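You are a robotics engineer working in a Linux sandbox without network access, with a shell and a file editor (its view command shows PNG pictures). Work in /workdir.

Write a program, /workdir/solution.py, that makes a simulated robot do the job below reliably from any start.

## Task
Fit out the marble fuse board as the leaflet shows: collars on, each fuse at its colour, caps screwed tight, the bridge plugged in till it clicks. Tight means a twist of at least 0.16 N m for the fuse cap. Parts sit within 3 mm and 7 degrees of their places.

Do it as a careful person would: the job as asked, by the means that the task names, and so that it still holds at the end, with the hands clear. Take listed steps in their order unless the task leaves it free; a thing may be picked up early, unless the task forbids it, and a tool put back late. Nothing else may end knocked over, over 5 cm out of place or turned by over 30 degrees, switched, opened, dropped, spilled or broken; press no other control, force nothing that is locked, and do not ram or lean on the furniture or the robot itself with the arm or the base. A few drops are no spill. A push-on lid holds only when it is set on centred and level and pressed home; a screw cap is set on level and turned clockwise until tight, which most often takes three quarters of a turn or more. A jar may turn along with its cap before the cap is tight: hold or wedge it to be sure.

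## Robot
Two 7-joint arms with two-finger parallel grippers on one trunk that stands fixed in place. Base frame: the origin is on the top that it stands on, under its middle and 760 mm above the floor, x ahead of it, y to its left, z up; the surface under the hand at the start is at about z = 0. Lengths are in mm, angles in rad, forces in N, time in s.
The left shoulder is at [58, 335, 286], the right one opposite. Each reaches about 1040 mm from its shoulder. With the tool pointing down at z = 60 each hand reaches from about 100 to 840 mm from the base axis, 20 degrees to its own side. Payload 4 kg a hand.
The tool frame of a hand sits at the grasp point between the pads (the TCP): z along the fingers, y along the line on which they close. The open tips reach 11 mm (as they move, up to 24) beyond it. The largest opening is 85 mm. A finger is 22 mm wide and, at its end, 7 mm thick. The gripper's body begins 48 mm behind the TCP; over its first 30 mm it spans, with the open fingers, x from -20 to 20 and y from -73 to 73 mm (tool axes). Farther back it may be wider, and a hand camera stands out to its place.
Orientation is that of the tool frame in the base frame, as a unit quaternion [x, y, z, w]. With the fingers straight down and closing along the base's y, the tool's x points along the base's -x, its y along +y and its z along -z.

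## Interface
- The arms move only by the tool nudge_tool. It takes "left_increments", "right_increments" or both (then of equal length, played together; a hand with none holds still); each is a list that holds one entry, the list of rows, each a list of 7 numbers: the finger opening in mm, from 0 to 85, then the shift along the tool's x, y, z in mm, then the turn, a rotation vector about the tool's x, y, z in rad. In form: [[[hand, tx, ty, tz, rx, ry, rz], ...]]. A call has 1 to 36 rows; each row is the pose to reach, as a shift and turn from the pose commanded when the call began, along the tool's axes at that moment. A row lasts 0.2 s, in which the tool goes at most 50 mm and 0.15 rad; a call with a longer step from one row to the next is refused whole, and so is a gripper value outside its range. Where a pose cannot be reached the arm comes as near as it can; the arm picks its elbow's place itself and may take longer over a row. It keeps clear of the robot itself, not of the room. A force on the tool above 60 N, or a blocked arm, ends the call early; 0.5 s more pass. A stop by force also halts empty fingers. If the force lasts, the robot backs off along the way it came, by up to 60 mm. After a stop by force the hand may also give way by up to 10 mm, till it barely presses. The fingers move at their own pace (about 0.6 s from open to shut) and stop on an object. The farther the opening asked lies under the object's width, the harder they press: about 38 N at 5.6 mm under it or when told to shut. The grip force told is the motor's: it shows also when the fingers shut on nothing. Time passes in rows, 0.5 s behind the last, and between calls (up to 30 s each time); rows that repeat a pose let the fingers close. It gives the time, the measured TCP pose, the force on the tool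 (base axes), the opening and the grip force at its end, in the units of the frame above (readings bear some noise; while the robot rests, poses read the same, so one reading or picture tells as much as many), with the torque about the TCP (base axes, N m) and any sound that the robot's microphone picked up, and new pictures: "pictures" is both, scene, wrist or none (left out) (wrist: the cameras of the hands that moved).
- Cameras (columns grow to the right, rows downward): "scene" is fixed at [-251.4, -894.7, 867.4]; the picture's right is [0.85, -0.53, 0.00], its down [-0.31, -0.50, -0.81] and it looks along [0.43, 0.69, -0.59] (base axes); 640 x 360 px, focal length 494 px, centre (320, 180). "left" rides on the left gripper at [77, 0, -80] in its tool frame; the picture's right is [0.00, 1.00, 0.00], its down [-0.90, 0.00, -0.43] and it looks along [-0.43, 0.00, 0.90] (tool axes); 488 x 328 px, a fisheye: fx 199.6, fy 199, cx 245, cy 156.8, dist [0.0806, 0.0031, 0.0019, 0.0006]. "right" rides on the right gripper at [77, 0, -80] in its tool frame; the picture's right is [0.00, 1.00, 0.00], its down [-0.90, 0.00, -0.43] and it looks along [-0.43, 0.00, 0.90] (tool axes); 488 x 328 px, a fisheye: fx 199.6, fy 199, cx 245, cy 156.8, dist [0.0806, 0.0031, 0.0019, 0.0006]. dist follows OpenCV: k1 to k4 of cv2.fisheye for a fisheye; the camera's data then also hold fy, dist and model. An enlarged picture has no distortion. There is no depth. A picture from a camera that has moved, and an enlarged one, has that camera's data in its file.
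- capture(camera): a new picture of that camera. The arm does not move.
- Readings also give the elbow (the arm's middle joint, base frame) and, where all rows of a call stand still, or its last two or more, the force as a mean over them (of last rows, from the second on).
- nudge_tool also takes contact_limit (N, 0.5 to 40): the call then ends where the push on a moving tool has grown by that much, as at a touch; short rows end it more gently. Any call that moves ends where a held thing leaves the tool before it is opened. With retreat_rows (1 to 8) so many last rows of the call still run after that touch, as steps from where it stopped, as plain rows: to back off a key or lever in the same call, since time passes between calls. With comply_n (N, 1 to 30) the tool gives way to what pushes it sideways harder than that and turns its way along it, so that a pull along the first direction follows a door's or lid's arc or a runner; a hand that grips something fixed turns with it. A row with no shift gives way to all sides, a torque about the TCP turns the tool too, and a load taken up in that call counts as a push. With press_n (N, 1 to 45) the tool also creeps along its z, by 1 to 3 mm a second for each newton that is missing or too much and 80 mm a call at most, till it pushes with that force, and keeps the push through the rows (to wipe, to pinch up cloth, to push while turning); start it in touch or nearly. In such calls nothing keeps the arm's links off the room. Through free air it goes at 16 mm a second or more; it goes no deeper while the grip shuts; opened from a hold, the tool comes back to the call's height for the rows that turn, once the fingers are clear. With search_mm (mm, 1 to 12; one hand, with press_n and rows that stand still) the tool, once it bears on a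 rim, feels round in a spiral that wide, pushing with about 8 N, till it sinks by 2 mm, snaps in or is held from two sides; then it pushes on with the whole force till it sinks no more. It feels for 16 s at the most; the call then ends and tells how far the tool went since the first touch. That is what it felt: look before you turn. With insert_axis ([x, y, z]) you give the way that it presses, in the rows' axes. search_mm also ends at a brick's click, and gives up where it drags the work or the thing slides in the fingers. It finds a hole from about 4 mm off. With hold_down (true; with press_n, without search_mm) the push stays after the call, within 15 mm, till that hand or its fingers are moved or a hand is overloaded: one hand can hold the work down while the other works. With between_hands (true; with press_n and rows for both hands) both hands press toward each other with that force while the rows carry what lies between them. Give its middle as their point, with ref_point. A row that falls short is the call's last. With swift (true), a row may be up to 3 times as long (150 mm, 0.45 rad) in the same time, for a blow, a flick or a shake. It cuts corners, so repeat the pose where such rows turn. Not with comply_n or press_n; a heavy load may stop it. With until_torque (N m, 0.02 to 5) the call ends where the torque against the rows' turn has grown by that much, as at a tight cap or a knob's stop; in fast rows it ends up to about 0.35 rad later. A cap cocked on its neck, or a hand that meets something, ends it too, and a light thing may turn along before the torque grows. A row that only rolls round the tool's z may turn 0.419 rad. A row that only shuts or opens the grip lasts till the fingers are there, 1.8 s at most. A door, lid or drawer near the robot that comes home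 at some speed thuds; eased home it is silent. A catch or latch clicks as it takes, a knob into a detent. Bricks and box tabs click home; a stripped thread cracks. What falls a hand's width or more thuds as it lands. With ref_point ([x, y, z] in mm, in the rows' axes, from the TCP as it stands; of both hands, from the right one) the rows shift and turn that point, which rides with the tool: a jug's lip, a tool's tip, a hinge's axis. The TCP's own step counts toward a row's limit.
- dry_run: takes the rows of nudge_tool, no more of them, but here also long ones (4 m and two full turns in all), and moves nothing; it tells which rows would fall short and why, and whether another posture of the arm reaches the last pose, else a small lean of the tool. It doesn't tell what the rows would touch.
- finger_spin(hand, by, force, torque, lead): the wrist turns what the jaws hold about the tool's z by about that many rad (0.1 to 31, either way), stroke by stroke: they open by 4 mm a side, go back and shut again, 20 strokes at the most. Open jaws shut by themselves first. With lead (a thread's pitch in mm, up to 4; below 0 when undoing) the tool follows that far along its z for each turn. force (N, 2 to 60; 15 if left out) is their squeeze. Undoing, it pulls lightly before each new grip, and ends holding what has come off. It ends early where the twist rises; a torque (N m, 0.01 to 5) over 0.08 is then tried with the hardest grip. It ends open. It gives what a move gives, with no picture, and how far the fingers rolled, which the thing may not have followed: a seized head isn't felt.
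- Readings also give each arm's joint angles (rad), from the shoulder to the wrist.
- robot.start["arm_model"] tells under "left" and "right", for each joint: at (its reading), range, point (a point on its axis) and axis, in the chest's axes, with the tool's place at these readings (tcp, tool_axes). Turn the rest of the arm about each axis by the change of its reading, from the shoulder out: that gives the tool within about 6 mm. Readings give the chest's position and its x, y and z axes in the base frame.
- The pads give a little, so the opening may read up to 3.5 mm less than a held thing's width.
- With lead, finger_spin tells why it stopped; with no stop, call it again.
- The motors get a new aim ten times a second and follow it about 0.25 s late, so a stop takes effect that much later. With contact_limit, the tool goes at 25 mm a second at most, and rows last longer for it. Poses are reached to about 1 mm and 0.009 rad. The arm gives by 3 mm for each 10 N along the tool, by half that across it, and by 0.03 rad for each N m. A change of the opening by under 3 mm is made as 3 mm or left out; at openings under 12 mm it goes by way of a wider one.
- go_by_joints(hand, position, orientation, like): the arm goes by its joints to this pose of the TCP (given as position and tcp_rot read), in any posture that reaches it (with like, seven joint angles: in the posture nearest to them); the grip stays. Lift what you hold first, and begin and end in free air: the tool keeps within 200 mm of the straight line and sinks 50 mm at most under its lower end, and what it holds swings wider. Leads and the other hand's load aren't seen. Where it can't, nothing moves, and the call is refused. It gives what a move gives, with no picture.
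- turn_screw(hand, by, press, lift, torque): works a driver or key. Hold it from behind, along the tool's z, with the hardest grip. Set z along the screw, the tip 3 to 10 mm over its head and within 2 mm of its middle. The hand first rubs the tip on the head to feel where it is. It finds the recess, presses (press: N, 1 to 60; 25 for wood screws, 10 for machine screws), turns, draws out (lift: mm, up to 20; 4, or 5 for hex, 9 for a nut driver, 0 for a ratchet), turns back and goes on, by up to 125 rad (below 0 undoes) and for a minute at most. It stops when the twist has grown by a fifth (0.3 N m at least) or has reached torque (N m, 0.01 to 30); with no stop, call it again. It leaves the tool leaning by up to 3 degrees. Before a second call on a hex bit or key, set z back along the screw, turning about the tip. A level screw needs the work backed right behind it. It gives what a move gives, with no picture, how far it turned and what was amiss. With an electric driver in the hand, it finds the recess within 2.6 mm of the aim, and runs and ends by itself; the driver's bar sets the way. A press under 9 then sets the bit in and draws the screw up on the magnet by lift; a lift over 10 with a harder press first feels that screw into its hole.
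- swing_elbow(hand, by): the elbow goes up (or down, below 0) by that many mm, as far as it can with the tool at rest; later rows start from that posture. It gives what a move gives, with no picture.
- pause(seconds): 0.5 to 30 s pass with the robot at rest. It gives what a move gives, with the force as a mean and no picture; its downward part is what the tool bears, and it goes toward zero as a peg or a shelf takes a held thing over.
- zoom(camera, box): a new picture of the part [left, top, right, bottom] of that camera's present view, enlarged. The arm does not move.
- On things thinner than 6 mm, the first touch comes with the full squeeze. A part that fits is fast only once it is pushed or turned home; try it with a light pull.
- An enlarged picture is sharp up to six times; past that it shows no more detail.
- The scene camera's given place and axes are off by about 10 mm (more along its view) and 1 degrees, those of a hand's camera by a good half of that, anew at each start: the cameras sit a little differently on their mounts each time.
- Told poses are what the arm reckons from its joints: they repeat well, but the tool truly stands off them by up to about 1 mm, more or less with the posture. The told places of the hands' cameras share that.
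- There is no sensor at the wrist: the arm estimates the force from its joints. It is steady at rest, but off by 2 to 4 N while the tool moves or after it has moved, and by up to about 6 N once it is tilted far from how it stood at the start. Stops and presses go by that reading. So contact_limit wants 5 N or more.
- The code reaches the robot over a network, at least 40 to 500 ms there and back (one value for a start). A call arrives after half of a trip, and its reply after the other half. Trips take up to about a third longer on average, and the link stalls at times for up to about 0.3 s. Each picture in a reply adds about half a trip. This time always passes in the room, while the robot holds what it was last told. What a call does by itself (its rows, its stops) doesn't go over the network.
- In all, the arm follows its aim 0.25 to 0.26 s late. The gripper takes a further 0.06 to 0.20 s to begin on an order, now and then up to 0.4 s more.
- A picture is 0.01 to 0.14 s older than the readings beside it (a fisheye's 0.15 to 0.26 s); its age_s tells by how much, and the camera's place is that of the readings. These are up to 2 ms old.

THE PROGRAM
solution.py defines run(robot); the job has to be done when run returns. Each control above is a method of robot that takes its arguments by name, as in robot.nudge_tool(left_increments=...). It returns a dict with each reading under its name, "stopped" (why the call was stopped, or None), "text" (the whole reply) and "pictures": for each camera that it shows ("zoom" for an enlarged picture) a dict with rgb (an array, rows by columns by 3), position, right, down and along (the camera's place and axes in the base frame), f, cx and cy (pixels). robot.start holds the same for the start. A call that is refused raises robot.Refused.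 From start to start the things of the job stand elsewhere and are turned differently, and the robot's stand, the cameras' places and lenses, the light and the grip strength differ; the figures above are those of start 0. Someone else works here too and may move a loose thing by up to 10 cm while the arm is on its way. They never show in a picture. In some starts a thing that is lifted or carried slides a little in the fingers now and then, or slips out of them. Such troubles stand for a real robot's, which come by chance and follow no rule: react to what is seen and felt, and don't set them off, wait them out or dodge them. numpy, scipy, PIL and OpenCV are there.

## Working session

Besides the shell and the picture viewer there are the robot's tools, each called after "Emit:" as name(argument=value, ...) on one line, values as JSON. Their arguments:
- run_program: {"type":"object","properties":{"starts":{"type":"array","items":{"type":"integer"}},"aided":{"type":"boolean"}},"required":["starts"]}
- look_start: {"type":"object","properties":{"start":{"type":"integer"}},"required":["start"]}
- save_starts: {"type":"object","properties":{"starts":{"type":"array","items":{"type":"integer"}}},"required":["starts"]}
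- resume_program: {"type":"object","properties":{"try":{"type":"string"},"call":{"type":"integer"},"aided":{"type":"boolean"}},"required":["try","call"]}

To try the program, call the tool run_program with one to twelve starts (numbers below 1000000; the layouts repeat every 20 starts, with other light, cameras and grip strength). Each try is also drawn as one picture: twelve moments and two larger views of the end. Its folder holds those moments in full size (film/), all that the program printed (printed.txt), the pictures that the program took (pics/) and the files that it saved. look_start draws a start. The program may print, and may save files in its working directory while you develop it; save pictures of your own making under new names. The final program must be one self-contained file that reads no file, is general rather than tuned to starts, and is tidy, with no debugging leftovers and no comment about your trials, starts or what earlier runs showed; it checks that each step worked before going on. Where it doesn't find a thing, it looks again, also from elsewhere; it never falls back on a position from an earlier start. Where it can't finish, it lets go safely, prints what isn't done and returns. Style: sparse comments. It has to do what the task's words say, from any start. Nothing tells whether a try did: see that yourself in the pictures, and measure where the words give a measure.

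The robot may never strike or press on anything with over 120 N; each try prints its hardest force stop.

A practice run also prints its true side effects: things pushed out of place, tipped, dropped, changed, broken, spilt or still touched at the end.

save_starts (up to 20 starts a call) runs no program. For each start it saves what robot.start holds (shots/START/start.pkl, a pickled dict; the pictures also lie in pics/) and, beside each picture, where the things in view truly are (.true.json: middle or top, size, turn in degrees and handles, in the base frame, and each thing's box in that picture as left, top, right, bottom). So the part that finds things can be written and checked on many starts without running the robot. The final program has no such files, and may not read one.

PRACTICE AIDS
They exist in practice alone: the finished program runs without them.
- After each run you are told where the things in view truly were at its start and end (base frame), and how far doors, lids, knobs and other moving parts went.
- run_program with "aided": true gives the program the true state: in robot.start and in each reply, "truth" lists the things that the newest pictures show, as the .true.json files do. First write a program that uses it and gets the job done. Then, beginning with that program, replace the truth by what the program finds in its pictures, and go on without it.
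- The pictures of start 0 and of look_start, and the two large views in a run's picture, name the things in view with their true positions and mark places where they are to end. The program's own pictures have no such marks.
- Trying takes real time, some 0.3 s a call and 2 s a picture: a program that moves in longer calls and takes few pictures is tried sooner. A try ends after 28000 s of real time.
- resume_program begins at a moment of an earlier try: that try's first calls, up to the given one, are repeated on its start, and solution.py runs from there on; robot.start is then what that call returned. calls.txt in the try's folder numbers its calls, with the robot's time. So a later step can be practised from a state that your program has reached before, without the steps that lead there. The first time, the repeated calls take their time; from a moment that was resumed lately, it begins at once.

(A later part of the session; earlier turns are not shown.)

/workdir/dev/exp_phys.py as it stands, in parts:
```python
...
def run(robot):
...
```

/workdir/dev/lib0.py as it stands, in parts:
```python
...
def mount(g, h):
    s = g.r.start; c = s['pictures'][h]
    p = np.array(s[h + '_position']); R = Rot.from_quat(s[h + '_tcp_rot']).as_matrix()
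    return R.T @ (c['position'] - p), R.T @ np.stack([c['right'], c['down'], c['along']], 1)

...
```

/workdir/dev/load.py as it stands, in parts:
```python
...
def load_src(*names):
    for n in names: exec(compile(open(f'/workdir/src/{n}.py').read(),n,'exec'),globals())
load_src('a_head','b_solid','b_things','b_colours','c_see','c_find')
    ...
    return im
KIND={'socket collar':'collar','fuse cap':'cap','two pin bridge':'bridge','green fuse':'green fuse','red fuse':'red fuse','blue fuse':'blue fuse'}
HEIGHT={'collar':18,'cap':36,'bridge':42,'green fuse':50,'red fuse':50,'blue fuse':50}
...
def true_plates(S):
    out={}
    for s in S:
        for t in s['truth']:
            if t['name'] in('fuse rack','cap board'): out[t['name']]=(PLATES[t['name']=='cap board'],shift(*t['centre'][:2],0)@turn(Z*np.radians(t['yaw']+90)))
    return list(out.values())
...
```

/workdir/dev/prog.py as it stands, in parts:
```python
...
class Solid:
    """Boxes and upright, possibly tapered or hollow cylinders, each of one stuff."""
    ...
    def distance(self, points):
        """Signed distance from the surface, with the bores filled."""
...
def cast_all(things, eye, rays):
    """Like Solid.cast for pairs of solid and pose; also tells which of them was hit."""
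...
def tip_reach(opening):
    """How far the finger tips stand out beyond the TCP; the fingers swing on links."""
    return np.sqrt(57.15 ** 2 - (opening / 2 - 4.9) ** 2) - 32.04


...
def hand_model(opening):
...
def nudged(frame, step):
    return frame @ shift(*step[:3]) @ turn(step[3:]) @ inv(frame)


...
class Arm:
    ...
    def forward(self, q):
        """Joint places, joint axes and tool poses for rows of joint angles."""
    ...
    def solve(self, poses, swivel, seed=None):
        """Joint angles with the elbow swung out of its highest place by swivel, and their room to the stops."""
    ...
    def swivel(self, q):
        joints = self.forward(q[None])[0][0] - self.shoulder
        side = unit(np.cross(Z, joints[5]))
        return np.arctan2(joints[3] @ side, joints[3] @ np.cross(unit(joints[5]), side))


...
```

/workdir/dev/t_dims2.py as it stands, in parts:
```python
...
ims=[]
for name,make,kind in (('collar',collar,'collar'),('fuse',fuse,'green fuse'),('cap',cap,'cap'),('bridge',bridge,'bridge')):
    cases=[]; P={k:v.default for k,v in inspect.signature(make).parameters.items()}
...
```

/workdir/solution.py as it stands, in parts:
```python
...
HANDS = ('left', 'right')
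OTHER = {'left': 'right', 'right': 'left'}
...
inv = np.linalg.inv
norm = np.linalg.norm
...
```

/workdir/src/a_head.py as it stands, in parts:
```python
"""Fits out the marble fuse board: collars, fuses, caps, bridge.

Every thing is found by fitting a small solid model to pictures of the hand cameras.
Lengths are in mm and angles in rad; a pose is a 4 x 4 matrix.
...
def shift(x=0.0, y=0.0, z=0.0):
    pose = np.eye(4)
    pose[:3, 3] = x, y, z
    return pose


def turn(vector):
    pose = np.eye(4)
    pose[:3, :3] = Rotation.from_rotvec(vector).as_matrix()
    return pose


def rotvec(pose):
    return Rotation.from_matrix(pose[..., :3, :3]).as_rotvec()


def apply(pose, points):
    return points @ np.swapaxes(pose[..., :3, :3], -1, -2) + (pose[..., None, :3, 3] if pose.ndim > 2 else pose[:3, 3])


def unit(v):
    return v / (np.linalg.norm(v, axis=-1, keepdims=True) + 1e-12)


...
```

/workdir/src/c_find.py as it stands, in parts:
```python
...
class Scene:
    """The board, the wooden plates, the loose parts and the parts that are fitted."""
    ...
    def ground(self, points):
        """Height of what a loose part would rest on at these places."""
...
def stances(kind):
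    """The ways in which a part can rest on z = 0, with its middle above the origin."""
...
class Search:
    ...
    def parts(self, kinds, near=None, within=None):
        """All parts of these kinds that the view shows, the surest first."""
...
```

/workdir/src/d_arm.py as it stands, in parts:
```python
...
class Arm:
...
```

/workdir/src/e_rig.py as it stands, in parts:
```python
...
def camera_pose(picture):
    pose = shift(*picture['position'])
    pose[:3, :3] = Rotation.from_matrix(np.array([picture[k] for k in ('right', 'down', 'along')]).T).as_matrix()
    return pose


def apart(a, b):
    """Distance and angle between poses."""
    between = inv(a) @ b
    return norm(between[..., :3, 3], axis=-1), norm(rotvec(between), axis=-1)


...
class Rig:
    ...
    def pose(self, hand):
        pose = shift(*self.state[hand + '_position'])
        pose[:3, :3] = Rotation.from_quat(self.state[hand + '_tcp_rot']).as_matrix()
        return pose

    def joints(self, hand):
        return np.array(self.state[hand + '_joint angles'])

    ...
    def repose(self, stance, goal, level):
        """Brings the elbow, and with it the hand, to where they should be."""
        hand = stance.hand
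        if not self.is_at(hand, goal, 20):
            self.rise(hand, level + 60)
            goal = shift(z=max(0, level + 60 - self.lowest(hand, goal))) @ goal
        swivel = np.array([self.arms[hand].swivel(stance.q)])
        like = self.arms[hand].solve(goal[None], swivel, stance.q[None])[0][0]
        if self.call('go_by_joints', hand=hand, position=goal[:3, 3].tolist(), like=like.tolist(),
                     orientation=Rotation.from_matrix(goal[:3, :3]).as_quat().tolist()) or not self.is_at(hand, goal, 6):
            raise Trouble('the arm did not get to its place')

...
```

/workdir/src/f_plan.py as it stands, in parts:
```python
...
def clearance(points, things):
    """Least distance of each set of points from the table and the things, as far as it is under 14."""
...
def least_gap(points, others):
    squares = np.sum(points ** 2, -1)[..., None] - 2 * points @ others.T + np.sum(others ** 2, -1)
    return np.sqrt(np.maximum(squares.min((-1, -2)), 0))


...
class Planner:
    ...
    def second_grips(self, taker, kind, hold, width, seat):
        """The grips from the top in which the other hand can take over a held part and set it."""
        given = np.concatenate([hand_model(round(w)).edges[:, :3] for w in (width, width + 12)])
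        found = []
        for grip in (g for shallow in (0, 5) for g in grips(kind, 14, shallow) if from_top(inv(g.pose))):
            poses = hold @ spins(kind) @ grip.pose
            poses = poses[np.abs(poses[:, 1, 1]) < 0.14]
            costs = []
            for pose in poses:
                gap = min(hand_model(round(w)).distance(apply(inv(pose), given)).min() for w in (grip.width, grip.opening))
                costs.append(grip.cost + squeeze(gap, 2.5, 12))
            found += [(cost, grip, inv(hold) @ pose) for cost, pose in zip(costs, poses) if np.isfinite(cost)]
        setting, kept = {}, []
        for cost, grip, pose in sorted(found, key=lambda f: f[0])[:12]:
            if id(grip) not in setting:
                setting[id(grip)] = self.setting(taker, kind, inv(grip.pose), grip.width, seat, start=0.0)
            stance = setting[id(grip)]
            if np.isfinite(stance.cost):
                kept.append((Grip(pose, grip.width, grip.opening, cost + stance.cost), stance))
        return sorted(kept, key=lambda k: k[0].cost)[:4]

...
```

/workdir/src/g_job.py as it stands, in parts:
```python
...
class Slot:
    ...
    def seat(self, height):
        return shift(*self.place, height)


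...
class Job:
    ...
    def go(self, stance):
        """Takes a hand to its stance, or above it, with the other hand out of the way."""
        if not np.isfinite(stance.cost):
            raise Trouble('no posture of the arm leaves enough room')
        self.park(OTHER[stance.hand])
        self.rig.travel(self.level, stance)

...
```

```bash
cd /workdir; wc -l src/*; cat > dev/mock.py <<'E'
import sys,os,json,pickle,time,copy
os.environ['OMP_NUM_THREADS']=os.environ['OPENBLAS_NUM_THREADS']='1'
for n in 'a_head b_solid b_things b_colours c_see c_find d_arm e_rig f_plan g_job'.split():
    exec(compile(open(f'/workdir/src/{n}.py').read(),f'/workdir/src/{n}.py','exec'))
np.set_printoptions(suppress=True,precision=2,linewidth=170)
KIND={'socket collar':'collar','fuse cap':'cap','two pin bridge':'bridge','green fuse':'green fuse','red fuse':'red fuse','blue fuse':'blue fuse'}
def tone(l,r,b):
    g=l-(r+b)/3; return (np.exp(np.array([g+r,g,g+b])/100)-12)/200*np.array([185.,172,158])
RGB=np.array([tone(400,10,-10),tone(536,0,0),tone(480,24,-95),tone(365,12,-18),tone(484,-58,-47),tone(492,80,-21),tone(502,-42,46),tone(513,21,-36),tone(486,-24,-8),tone(470,0,0),tone(375,35,-70),tone(440,16,-14)])
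def dense(solid):
    pts=[solid.edges[:,:3]]
    for x,y,z0,z1,r0,r1,_,_ in solid.tubes:
        for s in np.linspace(0,1,int((z1-z0)/3)+2):
            a=np.arange(36)*np.pi/18; r=r0+s*(r1-r0); pts.append(np.c_[x+r*np.cos(a),y+r*np.sin(a),0*a+z0+s*(z1-z0)])
    for b in solid.boxes:
        g=np.stack(np.meshgrid(*[np.linspace(b[k],b[k+3],7) for k in range(3)]),-1).reshape(-1,3); pts.append(g)
    return np.concatenate(pts)
DENSE={k:dense(s) for k,s in MODELS.items()}
class Thing:
    def __init__(s,kind,pose): s.kind,s.pose,s.solid,s.by,s.slot,s.turned=kind,pose,MODELS[kind],{},None,0.
class Mock:
    class Refused(Exception): pass
    def __init__(s,layout,seed=0,slip=0.,mover=0.,shuffle=False,log=False):
        s.rng=np.random.default_rng(seed*20+layout); s.slip,s.mover,s.log=slip,mover,log
        s.start=pickle.load(open(f'/workdir/shots/{layout}/start.pkl','rb')); th={}
        for c in ['scene','right','left']:
            for t in json.load(open(f'/workdir/shots/{layout}/pics/000_{c}.true.json'))['things']: th[t['name'],tuple(t['centre'])]=t
        by={k[0]:t for k,t in th.items()}; flat=lambda t,d=0:shift(*t['centre'][:2])@turn(Z*np.radians(t['yaw']+d))
        x0,y0=np.array(by['coffee mill crank']['centre'][:2])-(340,-254) if 'coffee mill crank' in by else by['fuse rack']['centre'][:2]
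        s.board=flat(by['marble fuse board'])
        caps=np.mean([t['centre'] for k,t in th.items() if k[0]=='fuse cap'],0)
        s.plates=[(PLATES[0],flat(by['fuse rack'],90) if 'fuse rack' in by else shift(x0,y0)),(PLATES[1],flat(by['cap board'],90) if 'cap board' in by else shift(x0,y0-520))]
        L=flat(by['fuse board leaflet'],90) if 'fuse board leaflet' in by else shift(x0+320,-300)
        s.obst={'leaflet':(Solid(*[box(OTHER_STUFF,(-97+k*14,97),(-210,210),(k*33,k*33+34)) for k in range(8)],pitch=30),L),
            'mill':(Solid(box(OTHER_STUFF,(-70,70),(-40,100),(0,180)),box(OTHER_STUFF,(-25,25),(-40,40),(180,280)),pitch=30),shift(x0+340,y0-254)),
            'nut':(Solid(box(OTHER_STUFF,(30,375),(-45,45),(0,25)),box(OTHER_STUFF,(230,375),(-45,45),(0,59)),box(OTHER_STUFF,(305,375),(-15,15),(0,305)),pitch=30),shift(x0,y0+158)),
            'crisper':(Solid(box(OTHER_STUFF,(-35,365),(216,416),(0,173)),pitch=30),shift(x0,y0))}
        s.parts=[]
        for k,t in th.items():
            if k[0] not in KIND: continue
            kind=KIND[k[0]]; so=MODELS[kind]; tilt=np.radians(t['tilt'])
            if kind!='collar' and 1<tilt<2: tilt=np.pi/2
            if kind=='collar': tilt=0
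            p=Thing(kind,shift(*t['centre'])@turn(Z*np.radians(t['yaw']))@turn(X*tilt)@shift(0,0,-(so.high[2])/2)); s.parts.append(p)
            if kind=='collar' or tilt>.1: s.rest(p)
        assert len(s.parts)==10,len(s.parts)
        s.arms={h:Arm(s.start,h) for h in HANDS}; s.q={h:s.arms[h].at.copy() for h in HANDS}; s.w=dict.fromkeys(HANDS,85.); s.cmd={h:s.fk(h) for h in HANDS}
        s.mount={}
        for h in HANDS:
            T=shift(*s.start[h+'_position']); T[:3,:3]=Rotation.from_quat(s.start[h+'_tcp_rot']).as_matrix()
            s.mount[h]=inv(T)@camera_pose(s.start['pictures'][h])@nudged(np.eye(4),s.rng.normal(size=6)*[3.5,3.5,6,.006,.006,.003])
        s.t=0; s.calls=0; s.gaps={}; s.notes=[]; s.cpu=0; s.mark=time.process_time(); s.pics=0; s.moved=False
        if shuffle:
            for p in s.parts:
                if s.rng.random()<shuffle: s.toss(p,p.pose[:3,3],70)
    def note(s,*a):
        s.notes.append(' '.join(map(str,a))); print('   [mock %.0f]'%s.t,*a)
    def fk(s,h): return s.arms[h].forward(s.q[h][None])[2][0]
    def solids(s,but=()): return [(BOARD,s.board),*s.plates,*[(p.solid,p.pose) for p in s.parts if p not in but]]
    def rest(s,p):
        others=[(BOARD,s.board),*s.plates]; pts=apply(p.pose,DENSE[p.kind]); z=-pts[:,2].min()
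        while clearance((pts+Z*(z+.3))[None],others)[0]<0.2: z+=1
        p.pose=shift(z=z)@p.pose
    def toss(s,p,at,far,keep=False):
        p.by={}; p.slot=None
        for k in range(400):
            xy=at[:2]+s.rng.normal(size=2)*(far*.5+k*.3); st=stances(p.kind); w=np.array([1/np.sum(np.abs(st[:,2,:3]-a[2,:3]).max(1)<.1) for a in st])
            if p.kind=='bridge': w*=np.where(np.abs(st[:,2,1])>.9,8,np.where(st[:,2,2]>.9,0,1))
            if 'fuse' in p.kind: w*=np.where(st[:,2,2]>.9,0,1)
            pose=shift(*xy)@turn(Z*s.rng.uniform(0,7))@st[s.rng.choice(len(st),p=w/w.sum())] if not keep else shift(*(xy-p.pose[:2,3]))@p.pose
            pts=apply(pose,DENSE[p.kind]); sc=Scene([]); sc.board=s.board; sc.plates=s.plates; g=sc.ground(pts)
            if np.ptp(g) or g[0]>15 or not 150<xy[0]<440: continue
            z=g[0]-pts[:,2].min()
            if clearance((pts+Z*(z+5))[None],s.solids([p])+list(s.obst.values()))[0]>4.5: p.pose=shift(z=z)@pose; return
        raise RuntimeError('toss')
    def ik(s,h,T,q):
        a=s.arms[h]; q=q.copy()
        for _ in range(14):
            P,A,tool=a.forward(q[None]); e=np.r_[(T[:3,3]-tool[0,:3,3])/300,rotvec(T@inv(tool[0]))]
            if norm(e)<2e-4: return q,True
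            J=np.c_[np.cross(A[0],tool[0,:3,3]-P[0])/300,A[0]].T; W=np.ones(7)
            for _ in range(2):
                d=W*(J.T@np.linalg.solve(J*W@J.T+1e-5*np.eye(6),e)); room=np.where(d>0,a.range[:,1]-q,q-a.range[:,0]); W=np.clip(room/.25,1e-4,1)**2
            q=np.clip(q+d/max(1,np.abs(d).max()/.2),*a.range.T)
        return q,norm(e)<.006
    def held(s,h): return [p for p in s.parts if h in p.by and p.slot is None]
    def floor(s,p):
        loc=inv(s.board)@p.pose
        if loc[2,2]<.98: return None
        for slot in SLOTS:
            off=norm(loc[:2,3]-slot.place)
            if slot.kind.split()[-1]==p.kind.split()[-1] and off<8 and not any(o.slot is slot for o in s.parts):
                if 'fuse' in p.kind and slot.kind!=p.kind: continue
                good=off<{'collar':2,'cap':2,'bridge':-1}.get(p.kind,3.5)
                return slot,(slot.rest if good or loc[2,3]<{'collar':57,'cap':72,'bridge':37}.get(p.kind,34) else {'collar':58.3,'cap':73,'bridge':38}.get(p.kind,36)),off
    def touching(s,h):
        T=s.fk(h); pts=apply(T,hand_model(round(s.w[h])).edges[:,:3]); own=[p for p in s.parts if h in p.by]; o=OTHER[h]
        things=s.solids(own); hit=None
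        if pts[:,2].min()<0: hit='table'
        for so,po in things:
            if norm(apply(po,so.middle)-T[:3,3])<so.radius+190 and pts[:,2].min()<apply(po,so.middle)[2]+min(so.radius,60):
                if so.distance(apply(inv(po),pts[(pts[:,2]<330)&(norm(pts-apply(po,so.middle),axis=1)<so.radius+2)])).min(initial=9)<-.2: hit='hand on %s'%([k for k,m in MODELS.items() if m is so] or so.radius)
        bones=s.arms[h].bones(s.q[h][None])[0]
        for name,(so,po) in s.obst.items():
            g=min(so.distance(apply(inv(po),pts[::3])).min(),so.distance(apply(inv(po),bones[:16])).min()-45); s.gaps[name]=min(s.gaps.get(name,999),g)
            if g<0: hit=name
        To=s.fk(o); ob=s.arms[o].bones(s.q[o][None])[0]
        s.gaps['arms']=min(s.gaps.get('arms',999),least_gap(bones[None,:15],ob)[0]-90,least_gap(ob[None,:15],bones)[0]-90)
        s.gaps['post']=min(s.gaps.get('post',999),least_gap(pts[None],np.array([(x,y,z) for x,y in((60,330),(60,-330),(0,0)) for z in range(0,330,20)],float))[0]-48)
        if norm(To[:3,3]-T[:3,3])<330:
            g=hand_model(round(s.w[o])).distance(apply(inv(To),pts)).min(); s.gaps['hands']=min(s.gaps.get('hands',999),g)
            if g<0: hit='other hand'
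        s.gaps['-swivel']=min(s.gaps.get('-swivel',0),-100*abs(s.arms[h].swivel(s.q[h])))
        for p in s.held(h):
            f=s.floor(p); pp=apply(p.pose,DENSE[p.kind])
            if f:
                if p.pose[2,3]<f[1]-.1: hit='seat'
            elif clearance(pp[None],s.solids([p]))[0]<-.3 and p.pose[2,3]<=getattr(p,'lastz',999)+1e-3: hit='load'
            p.lastz=p.pose[2,3]
        return hit
    def carry(s,h):
        for p in s.held(h):
            if len(p.by)==1: p.pose=s.fk(h)@p.by[h]
    def jaws(s,h,want):
        T=s.fk(h); own=[p for p in s.parts if h in p.by]
        if own and want<=s.w[h]+.5: return
        for p in own:
            del p.by[h]
            if not p.by and p.slot is None:
                f=s.floor(p)
                if f and f[1]==f[0].rest and (p.kind!='bridge' or p.pose[2,3]<27):
                    p.slot=f[0]; p.pose=s.board@f[0].seat(f[1])
                    if s.log: s.note('seated',f[0].name,'off %.1f'%f[2])
                else:
                    low=clearance(apply(p.pose,DENSE[p.kind])[None],s.solids([p]))[0]; s.note('let go of',p.kind,'gap %.0f'%low,p.pose[:3,3].round())
                    if low>3 or abs(p.pose[2,:3]).max()<.97 or p.kind=='bridge' and p.pose[2,2]>.9 and p.pose[2,3]<11: s.toss(p,p.pose[:3,3],30)
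            for o in p.by: p.by[o]=inv(s.fk(o))@p.pose
        if want<s.w[h]:
            for p in s.parts:
                if norm(p.pose[:3,3]-T[:3,3])>110: continue
                loc=apply(inv(T)@p.pose,DENSE[p.kind]); tip=tip_reach(min(s.w[h],GRIPS[p.kind.split()[-1]][0][-1]))
                loc=loc[(np.abs(loc[:,0])<11)&(loc[:,2]<tip)&(loc[:,2]>tip-37)&(np.abs(loc[:,1])<s.w[h]/2+1)]
                if len(loc)>3 and np.ptp(loc[:,1])>want:
                    hold=inv(T)@p.pose
                    if p.slot is None and not p.by:
                        c=shift(*apply(hold,p.solid.middle)); ax=hold[:3,np.abs(hold[1,:3]).argmax()] if p.kind=='bridge' else np.cross(np.cross(hold[:3,2],Y),hold[:3,2])
                        hold=shift(y=-c[1,3])@nudged(c,np.r_[0,0,0,np.cross(unit(ax)*np.sign(ax[1]),Y)])@hold; p.pose=T@hold
                    elif p.slot is not None and s.log: s.note('regrip off',apply(hold,p.solid.middle)[:2].round(1))
                    p.by[h]=hold; s.w[h]=float(np.ptp(loc[:,1])); return
        s.w[h]=want
    def reply(s,stopped=None,text=''):
        r={'stopped':stopped,'text':text,'t':s.t,'pictures':{}}
        for h in HANDS:
            T=s.fk(h); r.update({h+'_position':T[:3,3].round(1).tolist(),h+'_tcp_rot':Rotation.from_matrix(T[:3,:3]).as_quat().round(3).tolist(),h+'_joint angles':s.q[h].round(3).tolist(),h+'_width':s.w[h],h+'_force':[0,0,0],h+'_torque':[0,0,0]})
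        s.mark=time.process_time(); return r
    def enter(s,name,dt):
        c=time.process_time()-s.mark; s.cpu+=c; s.t+=c+dt; s.calls+=1
        if s.log and name!='zoom': print('      %.1f'%s.t,name,'cpu %.1f'%c)
    def nudge_tool(s,left_increments=None,right_increments=None,contact_limit=None,press_n=None,search_mm=None,insert_axis=None,until_torque=None):
        R={h:np.array(r[0]) for h,r in zip(HANDS,(left_increments,right_increments)) if r}; n=len(next(iter(R.values())))
        s.enter('nudge %s %d %s'%(list(R),n,contact_limit or press_n or ''),.7)
        paths={}
        for h,r in R.items():
            assert len(r)==n and 1<=n<=36 and r[:,0].min()>=0 and r[:,0].max()<=85
            P=np.array([np.eye(4)]+[shift(*x[1:4])@turn(x[4:]) for x in r]); far,ang=apart(P[:-1],P[1:]); d=np.diff(np.r_[np.zeros((1,6)),r[:,1:]],axis=0)
            if far.max()>50 or np.any(ang>np.where(np.abs(d[:,:5]).max(1)<1e-6,.419,.15)): raise s.Refused('step too long')
            paths[h]=s.cmd[h]@P
        if press_n:
            h=next(iter(R)); s.t+=4
            for p in s.held(h):
                f=s.floor(p)
                if f and f[2]<(search_mm or 0)+1:
                    goal=s.board@f[0].seat(f[0].rest); s.note('search',p.kind,'off %.1f'%f[2]); s.cmd[h]=shift(*(goal-p.pose)[:3,3])@s.fk(h); s.q[h]=s.ik(h,s.cmd[h],s.q[h])[0]; s.carry(h)
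                    return s.reply('it sank and bears again','heard: snap')
            return s.reply()
        text=''
        for k in range(n):
            for h in R:
                w0=s.w[h]; s.jaws(h,R[h][k,0]); a,b=paths[h][k],paths[h][k+1]; far,ang=apart(a,b)
                s.t+=(max(.2,far/25 if contact_limit else 0)+.4*(abs(w0-s.w[h])>2 and far<.01))/len(R)
                if far<1e-6 and ang<1e-6: continue
                m=int(np.ceil(max(far/(1. if contact_limit else 12),ang/.14)+1e-6)); d=inv(a)@b
                for j in range(1,m+1):
                    T=a@shift(*d[:3,3]*j/m)@turn(rotvec(d)*j/m); q0=s.q[h]; s.q[h],ok=s.ik(h,T,q0); s.carry(h); s.cmd[h]=T if ok else s.fk(h)
                    if not ok and not text: text='out of reach'; s.note('short',h,T[:3,3].round(),s.q[h])
                    for p in s.parts:
                        if h in p.by and p.slot is not None and p.kind=='cap':
                            p.turned=min(18.85,p.turned+rotvec(d)[2]/m); p.pose=s.board@p.slot.seat(59-11*p.turned/18.85)
                            if d[2,3]<-3: s.note('PULLS CAP')
                    hit=s.touching(h)
                    if hit:
                        s.q[h]=q0; s.carry(h); s.cmd[h]=s.fk(h)
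                        if contact_limit:
                            if hit!='seat': s.note('touch',hit)
                            return s.reply('in row: the force on the tool changed by as much as was asked')
                        s.note('CRASH',h,hit,T[:3,3].round()); return s.reply('the force on the tool passed its limit')
                for p in s.held(h):
                    if len(p.by)==1 and far>15 and s.rng.random()<s.slip:
                        if s.rng.random()<.5:
                            s.note('slips out',p.kind); s.toss(p,p.pose[:3,3],60); s.w[h]=0.; s.cmd[h]=s.fk(h); return s.reply('the held thing left the tool')
                        p.by[h]=inv(s.fk(h))@shift(z=-s.rng.uniform(1,4))@s.fk(h)@nudged(shift(z=15),np.r_[0,0,0,0,s.rng.normal()*.1,0])@p.by[h]; s.note('slides',p.kind)
                if s.mover and not s.moved and not s.held(h) and far>15:
                    near=[p for p in s.parts if p.slot is None and not p.by and norm(p.pose[:3,3]-s.fk(h)[:3,3])<130]
                    if near and s.rng.random()<s.mover: s.moved=True; p=min(near,key=lambda p:norm(p.pose[:3,3]-s.fk(h)[:3,3])); s.toss(p,p.pose[:3,3],100,True); s.note('moved',p.kind,p.pose[:3,3].round())
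        return s.reply(None,text)
    def dry_run(s,left_increments=None,right_increments=None):
        s.enter('dry',.2); h='left' if left_increments else 'right'; q=s.q[h]; ok=True
        for x in np.array((left_increments or right_increments)[0]):
            q,o=s.ik(h,s.cmd[h]@shift(*x[1:4])@turn(x[4:]),q); ok&=o
        s.mark=time.process_time(); return {'text':'every row is in reach' if ok else 'hand would fall short'}
    def go_by_joints(s,hand,position,orientation,like):
        T=shift(*position); T[:3,:3]=Rotation.from_quat(orientation).as_matrix(); q,ok=s.ik(hand,T,np.array(like)); q0=s.q[hand]
        s.enter('joints',np.abs(q-q0).max()/.33+1); s.note('go_by_joints',hand,'%.2f'%np.abs(q-q0).max())
        if not ok: raise s.Refused('no posture')
        for u in np.linspace(0,1,12):
            s.q[hand]=q0+u*(q-q0); s.carry(hand); hit=s.touching(hand)
            if hit: s.note('CRASH joints',hit)
        s.cmd[hand]=s.fk(hand); return s.reply()
    def finger_spin(s,hand,by,force,torque,lead):
        s.enter('spin',15); s.jaws(hand,0); stop=None
        for p in s.parts:
            if hand in p.by and p.slot is not None:
                if p.turned+by>=18.85: stop='the twist at the wrist rose to the torque asked for'; p.tight=True
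                p.turned=min(18.85,p.turned+by); p.pose=s.board@p.slot.seat(59-11*p.turned/18.85)
        s.jaws(hand,56); return s.reply(stop)
    def zoom(s,camera,box):
        s.enter('zoom',.3); s.pics+=1; L=s.start['pictures'][camera]; b=np.array(box,float); assert b.min()>=0 and b[2]<=488 and b[3]<=328
        c=np.array([[b[0],(b[1]+b[3])/2],[b[2],(b[1]+b[3])/2],[(b[0]+b[2])/2,b[1]],[(b[0]+b[2])/2,b[3]]])-(L['cx'],L['cy']); r=norm(c,axis=1)/L['f']; t=r/(1+.08*r*r); u=unit(c)*np.tan(t)[:,None]
        lo,hi=u.min(0),u.max(0); f=488/(hi-lo).max(); cx,cy=244-(lo+hi)/2*f; N=330
        g=(np.stack(np.meshgrid(np.arange(N),np.arange(N)),-1).reshape(-1,2)+.5)*488/N; C=s.fk(camera)@s.mount[camera]
        rays=unit(np.c_[(g-(cx,cy))/f,np.ones(len(g))])@C[:3,:3].T
        things=s.solids()+[(hand_model(round(s.w[h])),s.fk(h)) for h in HANDS]+list(s.obst.values())
        far,stuff,which=cast_all(things,C[:3,3],rays); stuff[which<0]=TABLE; far=np.where(which<0,-C[2,3]/np.minimum(rays[:,2],-1e-3),far)
        P=(C[:3,3]+far[:,None]*rays).reshape(N,N,3); nz=np.abs(unit(np.cross(np.gradient(P,axis=0),np.gradient(P,axis=1)))[...,2])
        im=RGB[stuff].reshape(N,N,3)*(.72+.28*cv2.medianBlur(nz.astype(np.float32),3))[...,None]
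        blk=((stuff==WOOD).reshape(N,N)&(P[...,2]>10.5)); im[blk]*=(1,.88,.8)
        im=cv2.GaussianBlur(cv2.resize(im.astype(np.float32),(488,488)),(0,0),.7)+s.rng.normal(size=(488,488,3))*2
        im=np.clip(im,0,255).astype(np.uint8); s.mark=time.process_time()
        if s.log: cv2.imwrite('/workdir/pics/mock%03d.png'%s.pics,im[...,::-1])
        return {'pictures':{'zoom':dict(rgb=im,f=f,cx=cx,cy=cy)}}
    def report(s):
        ok=all(p.slot is not None and (p.kind!='cap' or getattr(p,'tight',0)) for p in s.parts)
        print('RESULT',ok,'t %.0f cpu %.0f calls %d pics %d'%(s.t,s.cpu,s.calls,s.pics),{k:round(float(v)) for k,v in s.gaps.items()},flush=True)
if __name__=='__main__':
    opts=eval('dict(%s)'%(sys.argv[2] if len(sys.argv)>2 else ''))
    for layout in eval(sys.argv[1]):
        print('=== layout',layout,flush=True); m=Mock(layout,**opts)
        try: run(m)
        except Exception:
            import traceback; traceback.print_exc(file=sys.stdout)
        m.report()
E
time python3 dev/mock.py "[15]" "log=True" 2>&1 | tail -230 | cut -c1-200
```

```text
   56 src/a_head.py
   35 src/b_colours.py
  117 src/b_solid.py
   62 src/b_things.py
  266 src/c_find.py
  205 src/c_see.py
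   85 src/d_arm.py
  212 src/e_rig.py
  229 src/f_plan.py
  531 src/g_job.py
 1798 total
=== layout 15
      0.8 nudge ['left', 'right'] 7  cpu 0.1
      4.7 nudge ['left'] 4  cpu 0.5
      6.2 nudge ['right'] 10  cpu 0.0
      9.2 nudge ['right'] 8  cpu 0.0
      11.8 nudge ['right'] 4  cpu 0.0
      14.2 nudge ['right'] 11  cpu 0.6
      17.1 nudge ['left'] 12  cpu 0.0
      20.5 nudge ['left'] 8  cpu 0.0
      23.1 nudge ['left'] 4  cpu 0.0
      33.7 nudge ['left'] 10  cpu 8.8
      36.7 dry cpu 0.5
      37.4 nudge ['left'] 3  cpu 0.0
      38.7 nudge ['left'] 3 8.0 cpu 0.0
      40.2 nudge ['left'] 1  cpu 0.0
      41.5 nudge ['left'] 2 16.0 cpu 0.0
      42.9 nudge ['left'] 9  cpu 0.0
      45.2 dry cpu 0.1
      45.9 nudge ['left'] 2  cpu 0.0
      47.4 nudge ['left'] 5 8.0 cpu 0.1
      49.4 nudge ['left'] 1  cpu 0.0
   [mock 49] seated collar on the green socket off 0.1
      50.7 nudge ['left'] 2  cpu 0.0
      52.4 nudge ['left'] 6  cpu 0.3
      54.6 dry cpu 0.5
      55.3 nudge ['left'] 3  cpu 0.0
      56.6 nudge ['left'] 3 8.0 cpu 0.0
      58.2 nudge ['left'] 1  cpu 0.0
      59.5 nudge ['left'] 2 16.0 cpu 0.0
      60.8 nudge ['left'] 12  cpu 0.0
      63.8 dry cpu 0.1
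      64.5 nudge ['left'] 2  cpu 0.0
      66.0 nudge ['left'] 5 8.0 cpu 0.1
      68.0 nudge ['left'] 1  cpu 0.0
   [mock 68] seated collar on the red socket off 0.1
      69.3 nudge ['left'] 2  cpu 0.0
      71.1 nudge ['left'] 6  cpu 0.5
      73.5 dry cpu 0.7
      74.2 nudge ['left'] 3  cpu 0.0
      75.5 nudge ['left'] 3 8.0 cpu 0.0
      77.1 nudge ['left'] 1  cpu 0.0
      78.4 nudge ['left'] 2 16.0 cpu 0.0
      79.7 nudge ['left'] 9  cpu 0.0
      82.1 dry cpu 0.1
      82.8 nudge ['left'] 2  cpu 0.0
      84.3 nudge ['left'] 5 8.0 cpu 0.1
      86.3 nudge ['left'] 1  cpu 0.0
   [mock 86] seated collar on the blue socket off 0.2
      87.6 nudge ['left'] 2  cpu 0.0
      89.4 nudge ['left'] 9  cpu 0.4
      92.8 nudge ['left'] 3  cpu 0.7
      93.6 dry cpu 0.0
      94.3 nudge ['left'] 2  cpu 0.0
      95.4 nudge ['left'] 4 8.0 cpu 0.0
      97.2 nudge ['left'] 1  cpu 0.0
      98.5 nudge ['left'] 2 16.0 cpu 0.0
   [mock 99] touch load
green fuse: the part does not come free
      99.5 nudge ['left'] 1  cpu 0.0
   [mock 100] let go of green fuse gap -10 [350. 240.  10.]
      100.9 nudge ['left'] 2  cpu 0.0
      102.0 nudge ['left'] 10  cpu 0.0
      108.0 nudge ['left'] 7  cpu 2.7
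      110.6 dry cpu 0.7
      111.3 nudge ['left'] 2  cpu 0.0
      112.4 nudge ['left'] 4 8.0 cpu 0.0
      114.1 nudge ['left'] 1  cpu 0.0
      115.4 nudge ['left'] 2 16.0 cpu 0.0
   [mock 116] touch load
green fuse: the part does not come free
      116.5 nudge ['left'] 1  cpu 0.0
   [mock 117] let go of green fuse gap -10 [350. 240.  10.]
      117.8 nudge ['left'] 2  cpu 0.0
      119.0 nudge ['left'] 7  cpu 0.0
      124.5 nudge ['left'] 7  cpu 2.8
      127.1 dry cpu 0.6
      127.8 nudge ['left'] 2  cpu 0.0
      128.9 nudge ['left'] 4 8.0 cpu 0.0
      130.6 nudge ['left'] 1  cpu 0.0
      131.9 nudge ['left'] 2 16.0 cpu 0.0
   [mock 132] touch load
green fuse: the part does not come free
      133.0 nudge ['left'] 1  cpu 0.0
   [mock 133] let go of green fuse gap -10 [350. 240.  10.]
      134.3 nudge ['left'] 2  cpu 0.0
      135.4 nudge ['left'] 6  cpu 0.0
      140.7 nudge ['left'] 7  cpu 2.7
      143.7 nudge ['left'] 3  cpu 0.6
      144.5 dry cpu 0.0
      145.2 nudge ['left'] 2  cpu 0.0
      146.3 nudge ['left'] 4 8.0 cpu 0.0
      148.0 nudge ['left'] 1  cpu 0.0
      149.3 nudge ['left'] 2 16.0 cpu 0.0
   [mock 150] touch load
green fuse: the part does not come free
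      150.4 nudge ['left'] 1  cpu 0.0
   [mock 150] let go of green fuse gap -10 [350. 240.  10.]
      151.7 nudge ['left'] 2  cpu 0.0
      152.8 nudge ['left'] 7  cpu 0.0
      159.2 nudge ['left'] 11  cpu 3.6
      163.1 nudge ['left'] 4  cpu 0.6
      164.1 dry cpu 0.0
      164.8 nudge ['left'] 2  cpu 0.0
      165.9 nudge ['left'] 4 8.0 cpu 0.0
      167.6 nudge ['left'] 1  cpu 0.0
      168.9 nudge ['left'] 2 16.0 cpu 0.0
   [mock 169] touch load
green fuse: the part does not come free
      170.0 nudge ['left'] 1  cpu 0.0
   [mock 170] let go of green fuse gap -10 [350. 240.  10.]
      171.3 nudge ['left'] 2  cpu 0.0
      172.4 nudge ['left'] 9  cpu 0.0
      179.9 nudge ['left'] 8  cpu 4.3
      182.6 dry cpu 0.6
      183.3 nudge ['left'] 2  cpu 0.0
      184.4 nudge ['left'] 4 8.0 cpu 0.0
      186.1 nudge ['left'] 1  cpu 0.0
      187.4 nudge ['left'] 2 16.0 cpu 0.0
   [mock 188] touch load
green fuse: the part does not come free
      188.5 nudge ['left'] 1  cpu 0.0
   [mock 189] let go of green fuse gap -10 [350. 240.  10.]
      189.8 nudge ['left'] 2  cpu 0.0
      190.9 nudge ['left'] 7  cpu 0.0
      196.4 nudge ['left'] 12  cpu 2.7
      199.9 dry cpu 0.6
      200.6 nudge ['left'] 2  cpu 0.0
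      201.7 nudge ['left'] 4 8.0 cpu 0.0
      203.4 nudge ['left'] 1  cpu 0.0
      204.7 nudge ['left'] 2 16.0 cpu 0.0
   [mock 205] touch load
green fuse: the part does not come free
      205.8 nudge ['left'] 1  cpu 0.0
   [mock 206] let go of green fuse gap -10 [350. 240.  10.]
      207.1 nudge ['left'] 2  cpu 0.0
      208.2 nudge ['left'] 12  cpu 0.0
      215.6 nudge ['left'] 8  cpu 3.6
      218.7 nudge ['left'] 3  cpu 0.5
      219.5 dry cpu 0.0
      220.2 nudge ['left'] 2  cpu 0.0
      221.3 nudge ['left'] 4 8.0 cpu 0.0
      223.0 nudge ['left'] 1  cpu 0.0
      224.3 nudge ['left'] 2 16.0 cpu 0.0
   [mock 225] touch load
green fuse: the part does not come free
      225.4 nudge ['left'] 1  cpu 0.0
   [mock 225] let go of green fuse gap -10 [350. 240.  10.]
      226.7 nudge ['left'] 2  cpu 0.0
      227.8 nudge ['left'] 7  cpu 0.0
Not done: green fuse, red fuse, blue fuse, cap on the green socket, cap on the red socket, cap on the blue socket, bridge
RESULT False t 229 cpu 42 calls 165 pics 44 {'leaflet': 137, 'mill': 106, 'nut': 38, 'crisper': 69, 'arms': 201, 'post': 132, '-swivel': -84}
real	1m0.289s
user	0m59.538s
sys	0m0.709s
```

```bash
cd /workdir && ls -la . src dev runs && wc -l src/* dev/* 2>/dev/null; cat dev/build.sh
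```

```text
.:
total 56
drwxr-xr-x  8 agent agent  4096 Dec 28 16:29 .
drwxr-xr-x 22 root  root   4096 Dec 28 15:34 ..
drwxr-xr-x  2 agent agent  4096 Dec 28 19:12 dev
drwxr-xr-x  2 agent agent  4096 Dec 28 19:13 pics
drwxr-xr-x 22 agent agent  4096 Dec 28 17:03 runs
drwxr-xr-x 25 agent agent  4096 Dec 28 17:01 shots
-rw-r--r--  1 agent agent 18594 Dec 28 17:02 solution.py
drwxr-xr-x  2 agent agent  4096 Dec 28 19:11 src
drwxr-xr-x  3 agent agent  4096 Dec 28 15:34 start0
-rw-r--r--  1 agent agent   609 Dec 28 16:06 summ.py

dev:
total 316
drwxr-xr-x 2 agent agent  4096 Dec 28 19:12 .
drwxr-xr-x 8 agent agent  4096 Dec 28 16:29 ..
-rwxr-xr-x 1 agent agent   133 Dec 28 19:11 build.sh
-rw-r--r-- 1 agent agent 11870 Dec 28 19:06 cal.pkl
-rw-r--r-- 1 agent agent 11870 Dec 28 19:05 cal_old.pkl
-rw-r--r-- 1 agent agent 40400 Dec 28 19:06 cases_far.pkl
-rw-r--r-- 1 agent agent 23174 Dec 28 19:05 cases_near.pkl
-rw-r--r-- 1 agent agent  1805 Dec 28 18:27 dims.py
-rw-r--r-- 1 agent agent  2559 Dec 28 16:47 exp_data.py
-rw-r--r-- 1 agent agent  5196 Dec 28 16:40 exp_lib.py
-rw-r--r-- 1 agent agent  8191 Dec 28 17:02 exp_phys.py
-rw-r--r-- 1 agent agent  1048 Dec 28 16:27 kin0.py
-rw-r--r-- 1 agent agent  3435 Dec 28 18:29 learn.py
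-rw-r--r-- 1 agent agent  3348 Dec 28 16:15 lib0.py
-rw-r--r-- 1 agent agent  3305 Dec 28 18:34 load.py
-rw-r--r-- 1 agent agent 18348 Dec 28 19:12 mock.py
-rw-r--r-- 1 agent agent   703 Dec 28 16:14 mont.py
-rw-r--r-- 1 agent agent 89537 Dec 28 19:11 prog.py
-rw-r--r-- 1 agent agent   738 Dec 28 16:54 sc.py
-rw-r--r-- 1 agent agent  1214 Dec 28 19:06 t_board.py
-rw-r--r-- 1 agent agent   429 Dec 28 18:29 t_cls.py
-rw-r--r-- 1 agent agent   959 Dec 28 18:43 t_dbg.py
-rw-r--r-- 1 agent agent  1400 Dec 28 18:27 t_dims.py
-rw-r--r-- 1 agent agent  2626 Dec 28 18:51 t_dims2.py
-rw-r--r-- 1 agent agent  1510 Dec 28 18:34 t_find.py
-rw-r--r-- 1 agent agent  1335 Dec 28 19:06 t_hand.py
-rw-r--r-- 1 agent agent   838 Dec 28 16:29 t_ik.py
-rw-r--r-- 1 agent agent  1888 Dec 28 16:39 t_ik2.py
-rw-r--r-- 1 agent agent   845 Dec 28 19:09 t_lag.py
-rw-r--r-- 1 agent agent  1247 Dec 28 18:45 t_near.py
-rw-r--r-- 1 agent agent   885 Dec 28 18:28 t_parts.py
-rw-r--r-- 1 agent agent  2731 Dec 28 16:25 tri.py
-rw-r--r-- 1 agent agent   255 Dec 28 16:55 v1.py
-rw-r--r-- 1 agent agent   365 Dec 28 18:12 v2.py

runs:
total 88
drwxr-xr-x 22 agent agent 4096 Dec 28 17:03 .
drwxr-xr-x  8 agent agent 4096 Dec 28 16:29 ..
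drwxr-xr-x  3 agent agent 4096 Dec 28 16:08 002_start2
drwxr-xr-x  4 agent agent 4096 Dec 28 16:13 003_start2
drwxr-xr-x  4 agent agent 4096 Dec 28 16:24 004_start2
drwxr-xr-x  4 agent agent 4096 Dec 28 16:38 005_start3
drwxr-xr-x  4 agent agent 4096 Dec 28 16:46 006_start22
drwxr-xr-x  4 agent agent 4096 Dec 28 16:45 006_start26
drwxr-xr-x  4 agent agent 4096 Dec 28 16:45 006_start32
drwxr-xr-x  4 agent agent 4096 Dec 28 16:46 006_start38
drwxr-xr-x  4 agent agent 4096 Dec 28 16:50 007_start23
drwxr-xr-x  4 agent agent 4096 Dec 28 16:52 007_start24
drwxr-xr-x  4 agent agent 4096 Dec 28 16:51 007_start25
drwxr-xr-x  4 agent agent 4096 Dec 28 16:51 007_start28
drwxr-xr-x  4 agent agent 4096 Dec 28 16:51 007_start29
drwxr-xr-x  4 agent agent 4096 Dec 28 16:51 007_start30
drwxr-xr-x  4 agent agent 4096 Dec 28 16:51 007_start33
drwxr-xr-x  4 agent agent 4096 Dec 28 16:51 007_start39
drwxr-xr-x  4 agent agent 4096 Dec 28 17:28 009_start15
drwxr-xr-x  4 agent agent 4096 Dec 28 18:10 009_start35
drwxr-xr-x  4 agent agent 4096 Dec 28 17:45 009_start55
drwxr-xr-x  4 agent agent 4096 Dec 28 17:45 009_start75

src:
total 120
drwxr-xr-x 2 agent agent  4096 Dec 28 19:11 .
drwxr-xr-x 8 agent agent  4096 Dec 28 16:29 ..
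-rw-r--r-- 1 agent agent  1351 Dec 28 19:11 a_head.py
-rw-r--r-- 1 agent agent  1746 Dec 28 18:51 b_colours.py
-rw-r--r-- 1 agent agent  6190 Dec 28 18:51 b_solid.py
-rw-r--r-- 1 agent agent  3362 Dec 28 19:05 b_things.py
-rw-r--r-- 1 agent agent 13914 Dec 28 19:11 c_find.py
-rw-r--r-- 1 agent agent 10513 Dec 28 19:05 c_see.py
-rw-r--r-- 1 agent agent  4634 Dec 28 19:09 d_arm.py
-rw-r--r-- 1 agent agent  9630 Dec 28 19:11 e_rig.py
-rw-r--r-- 1 agent agent 12438 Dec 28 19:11 f_plan.py
-rw-r--r-- 1 agent agent 25759 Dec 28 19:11 g_job.py
    56 src/a_head.py
    35 src/b_colours.py
   117 src/b_solid.py
    62 src/b_things.py
   266 src/c_find.py
   205 src/c_see.py
    85 src/d_arm.py
   212 src/e_rig.py
   229 src/f_plan.py
   531 src/g_job.py
     2 dev/build.sh
    10 dev/cal.pkl
    15 dev/cal_old.pkl
   291 dev/cases_far.pkl
   175 dev/cases_near.pkl
    31 dev/dims.py
    43 dev/exp_data.py
    85 dev/exp_lib.py
   137 dev/exp_phys.py
    18 dev/kin0.py
    61 dev/learn.py
    69 dev/lib0.py
    57 dev/load.py
   251 dev/mock.py
    13 dev/mont.py
  1798 dev/prog.py
    10 dev/sc.py
    15 dev/t_board.py
     8 dev/t_cls.py
    11 dev/t_dbg.py
    19 dev/t_dims.py
    32 dev/t_dims2.py
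    24 dev/t_find.py
    18 dev/t_hand.py
    14 dev/t_ik.py
    28 dev/t_ik2.py
    14 dev/t_lag.py
    17 dev/t_near.py
    16 dev/t_parts.py
    54 dev/tri.py
     7 dev/v1.py
     7 dev/v2.py
  5148 total
#!/bin/sh
cd /workdir/src; cat a_head.py b_solid.py b_things.py b_colours.py c_see.py c_find.py d_arm.py e_rig.py f_plan.py g_job.py
```

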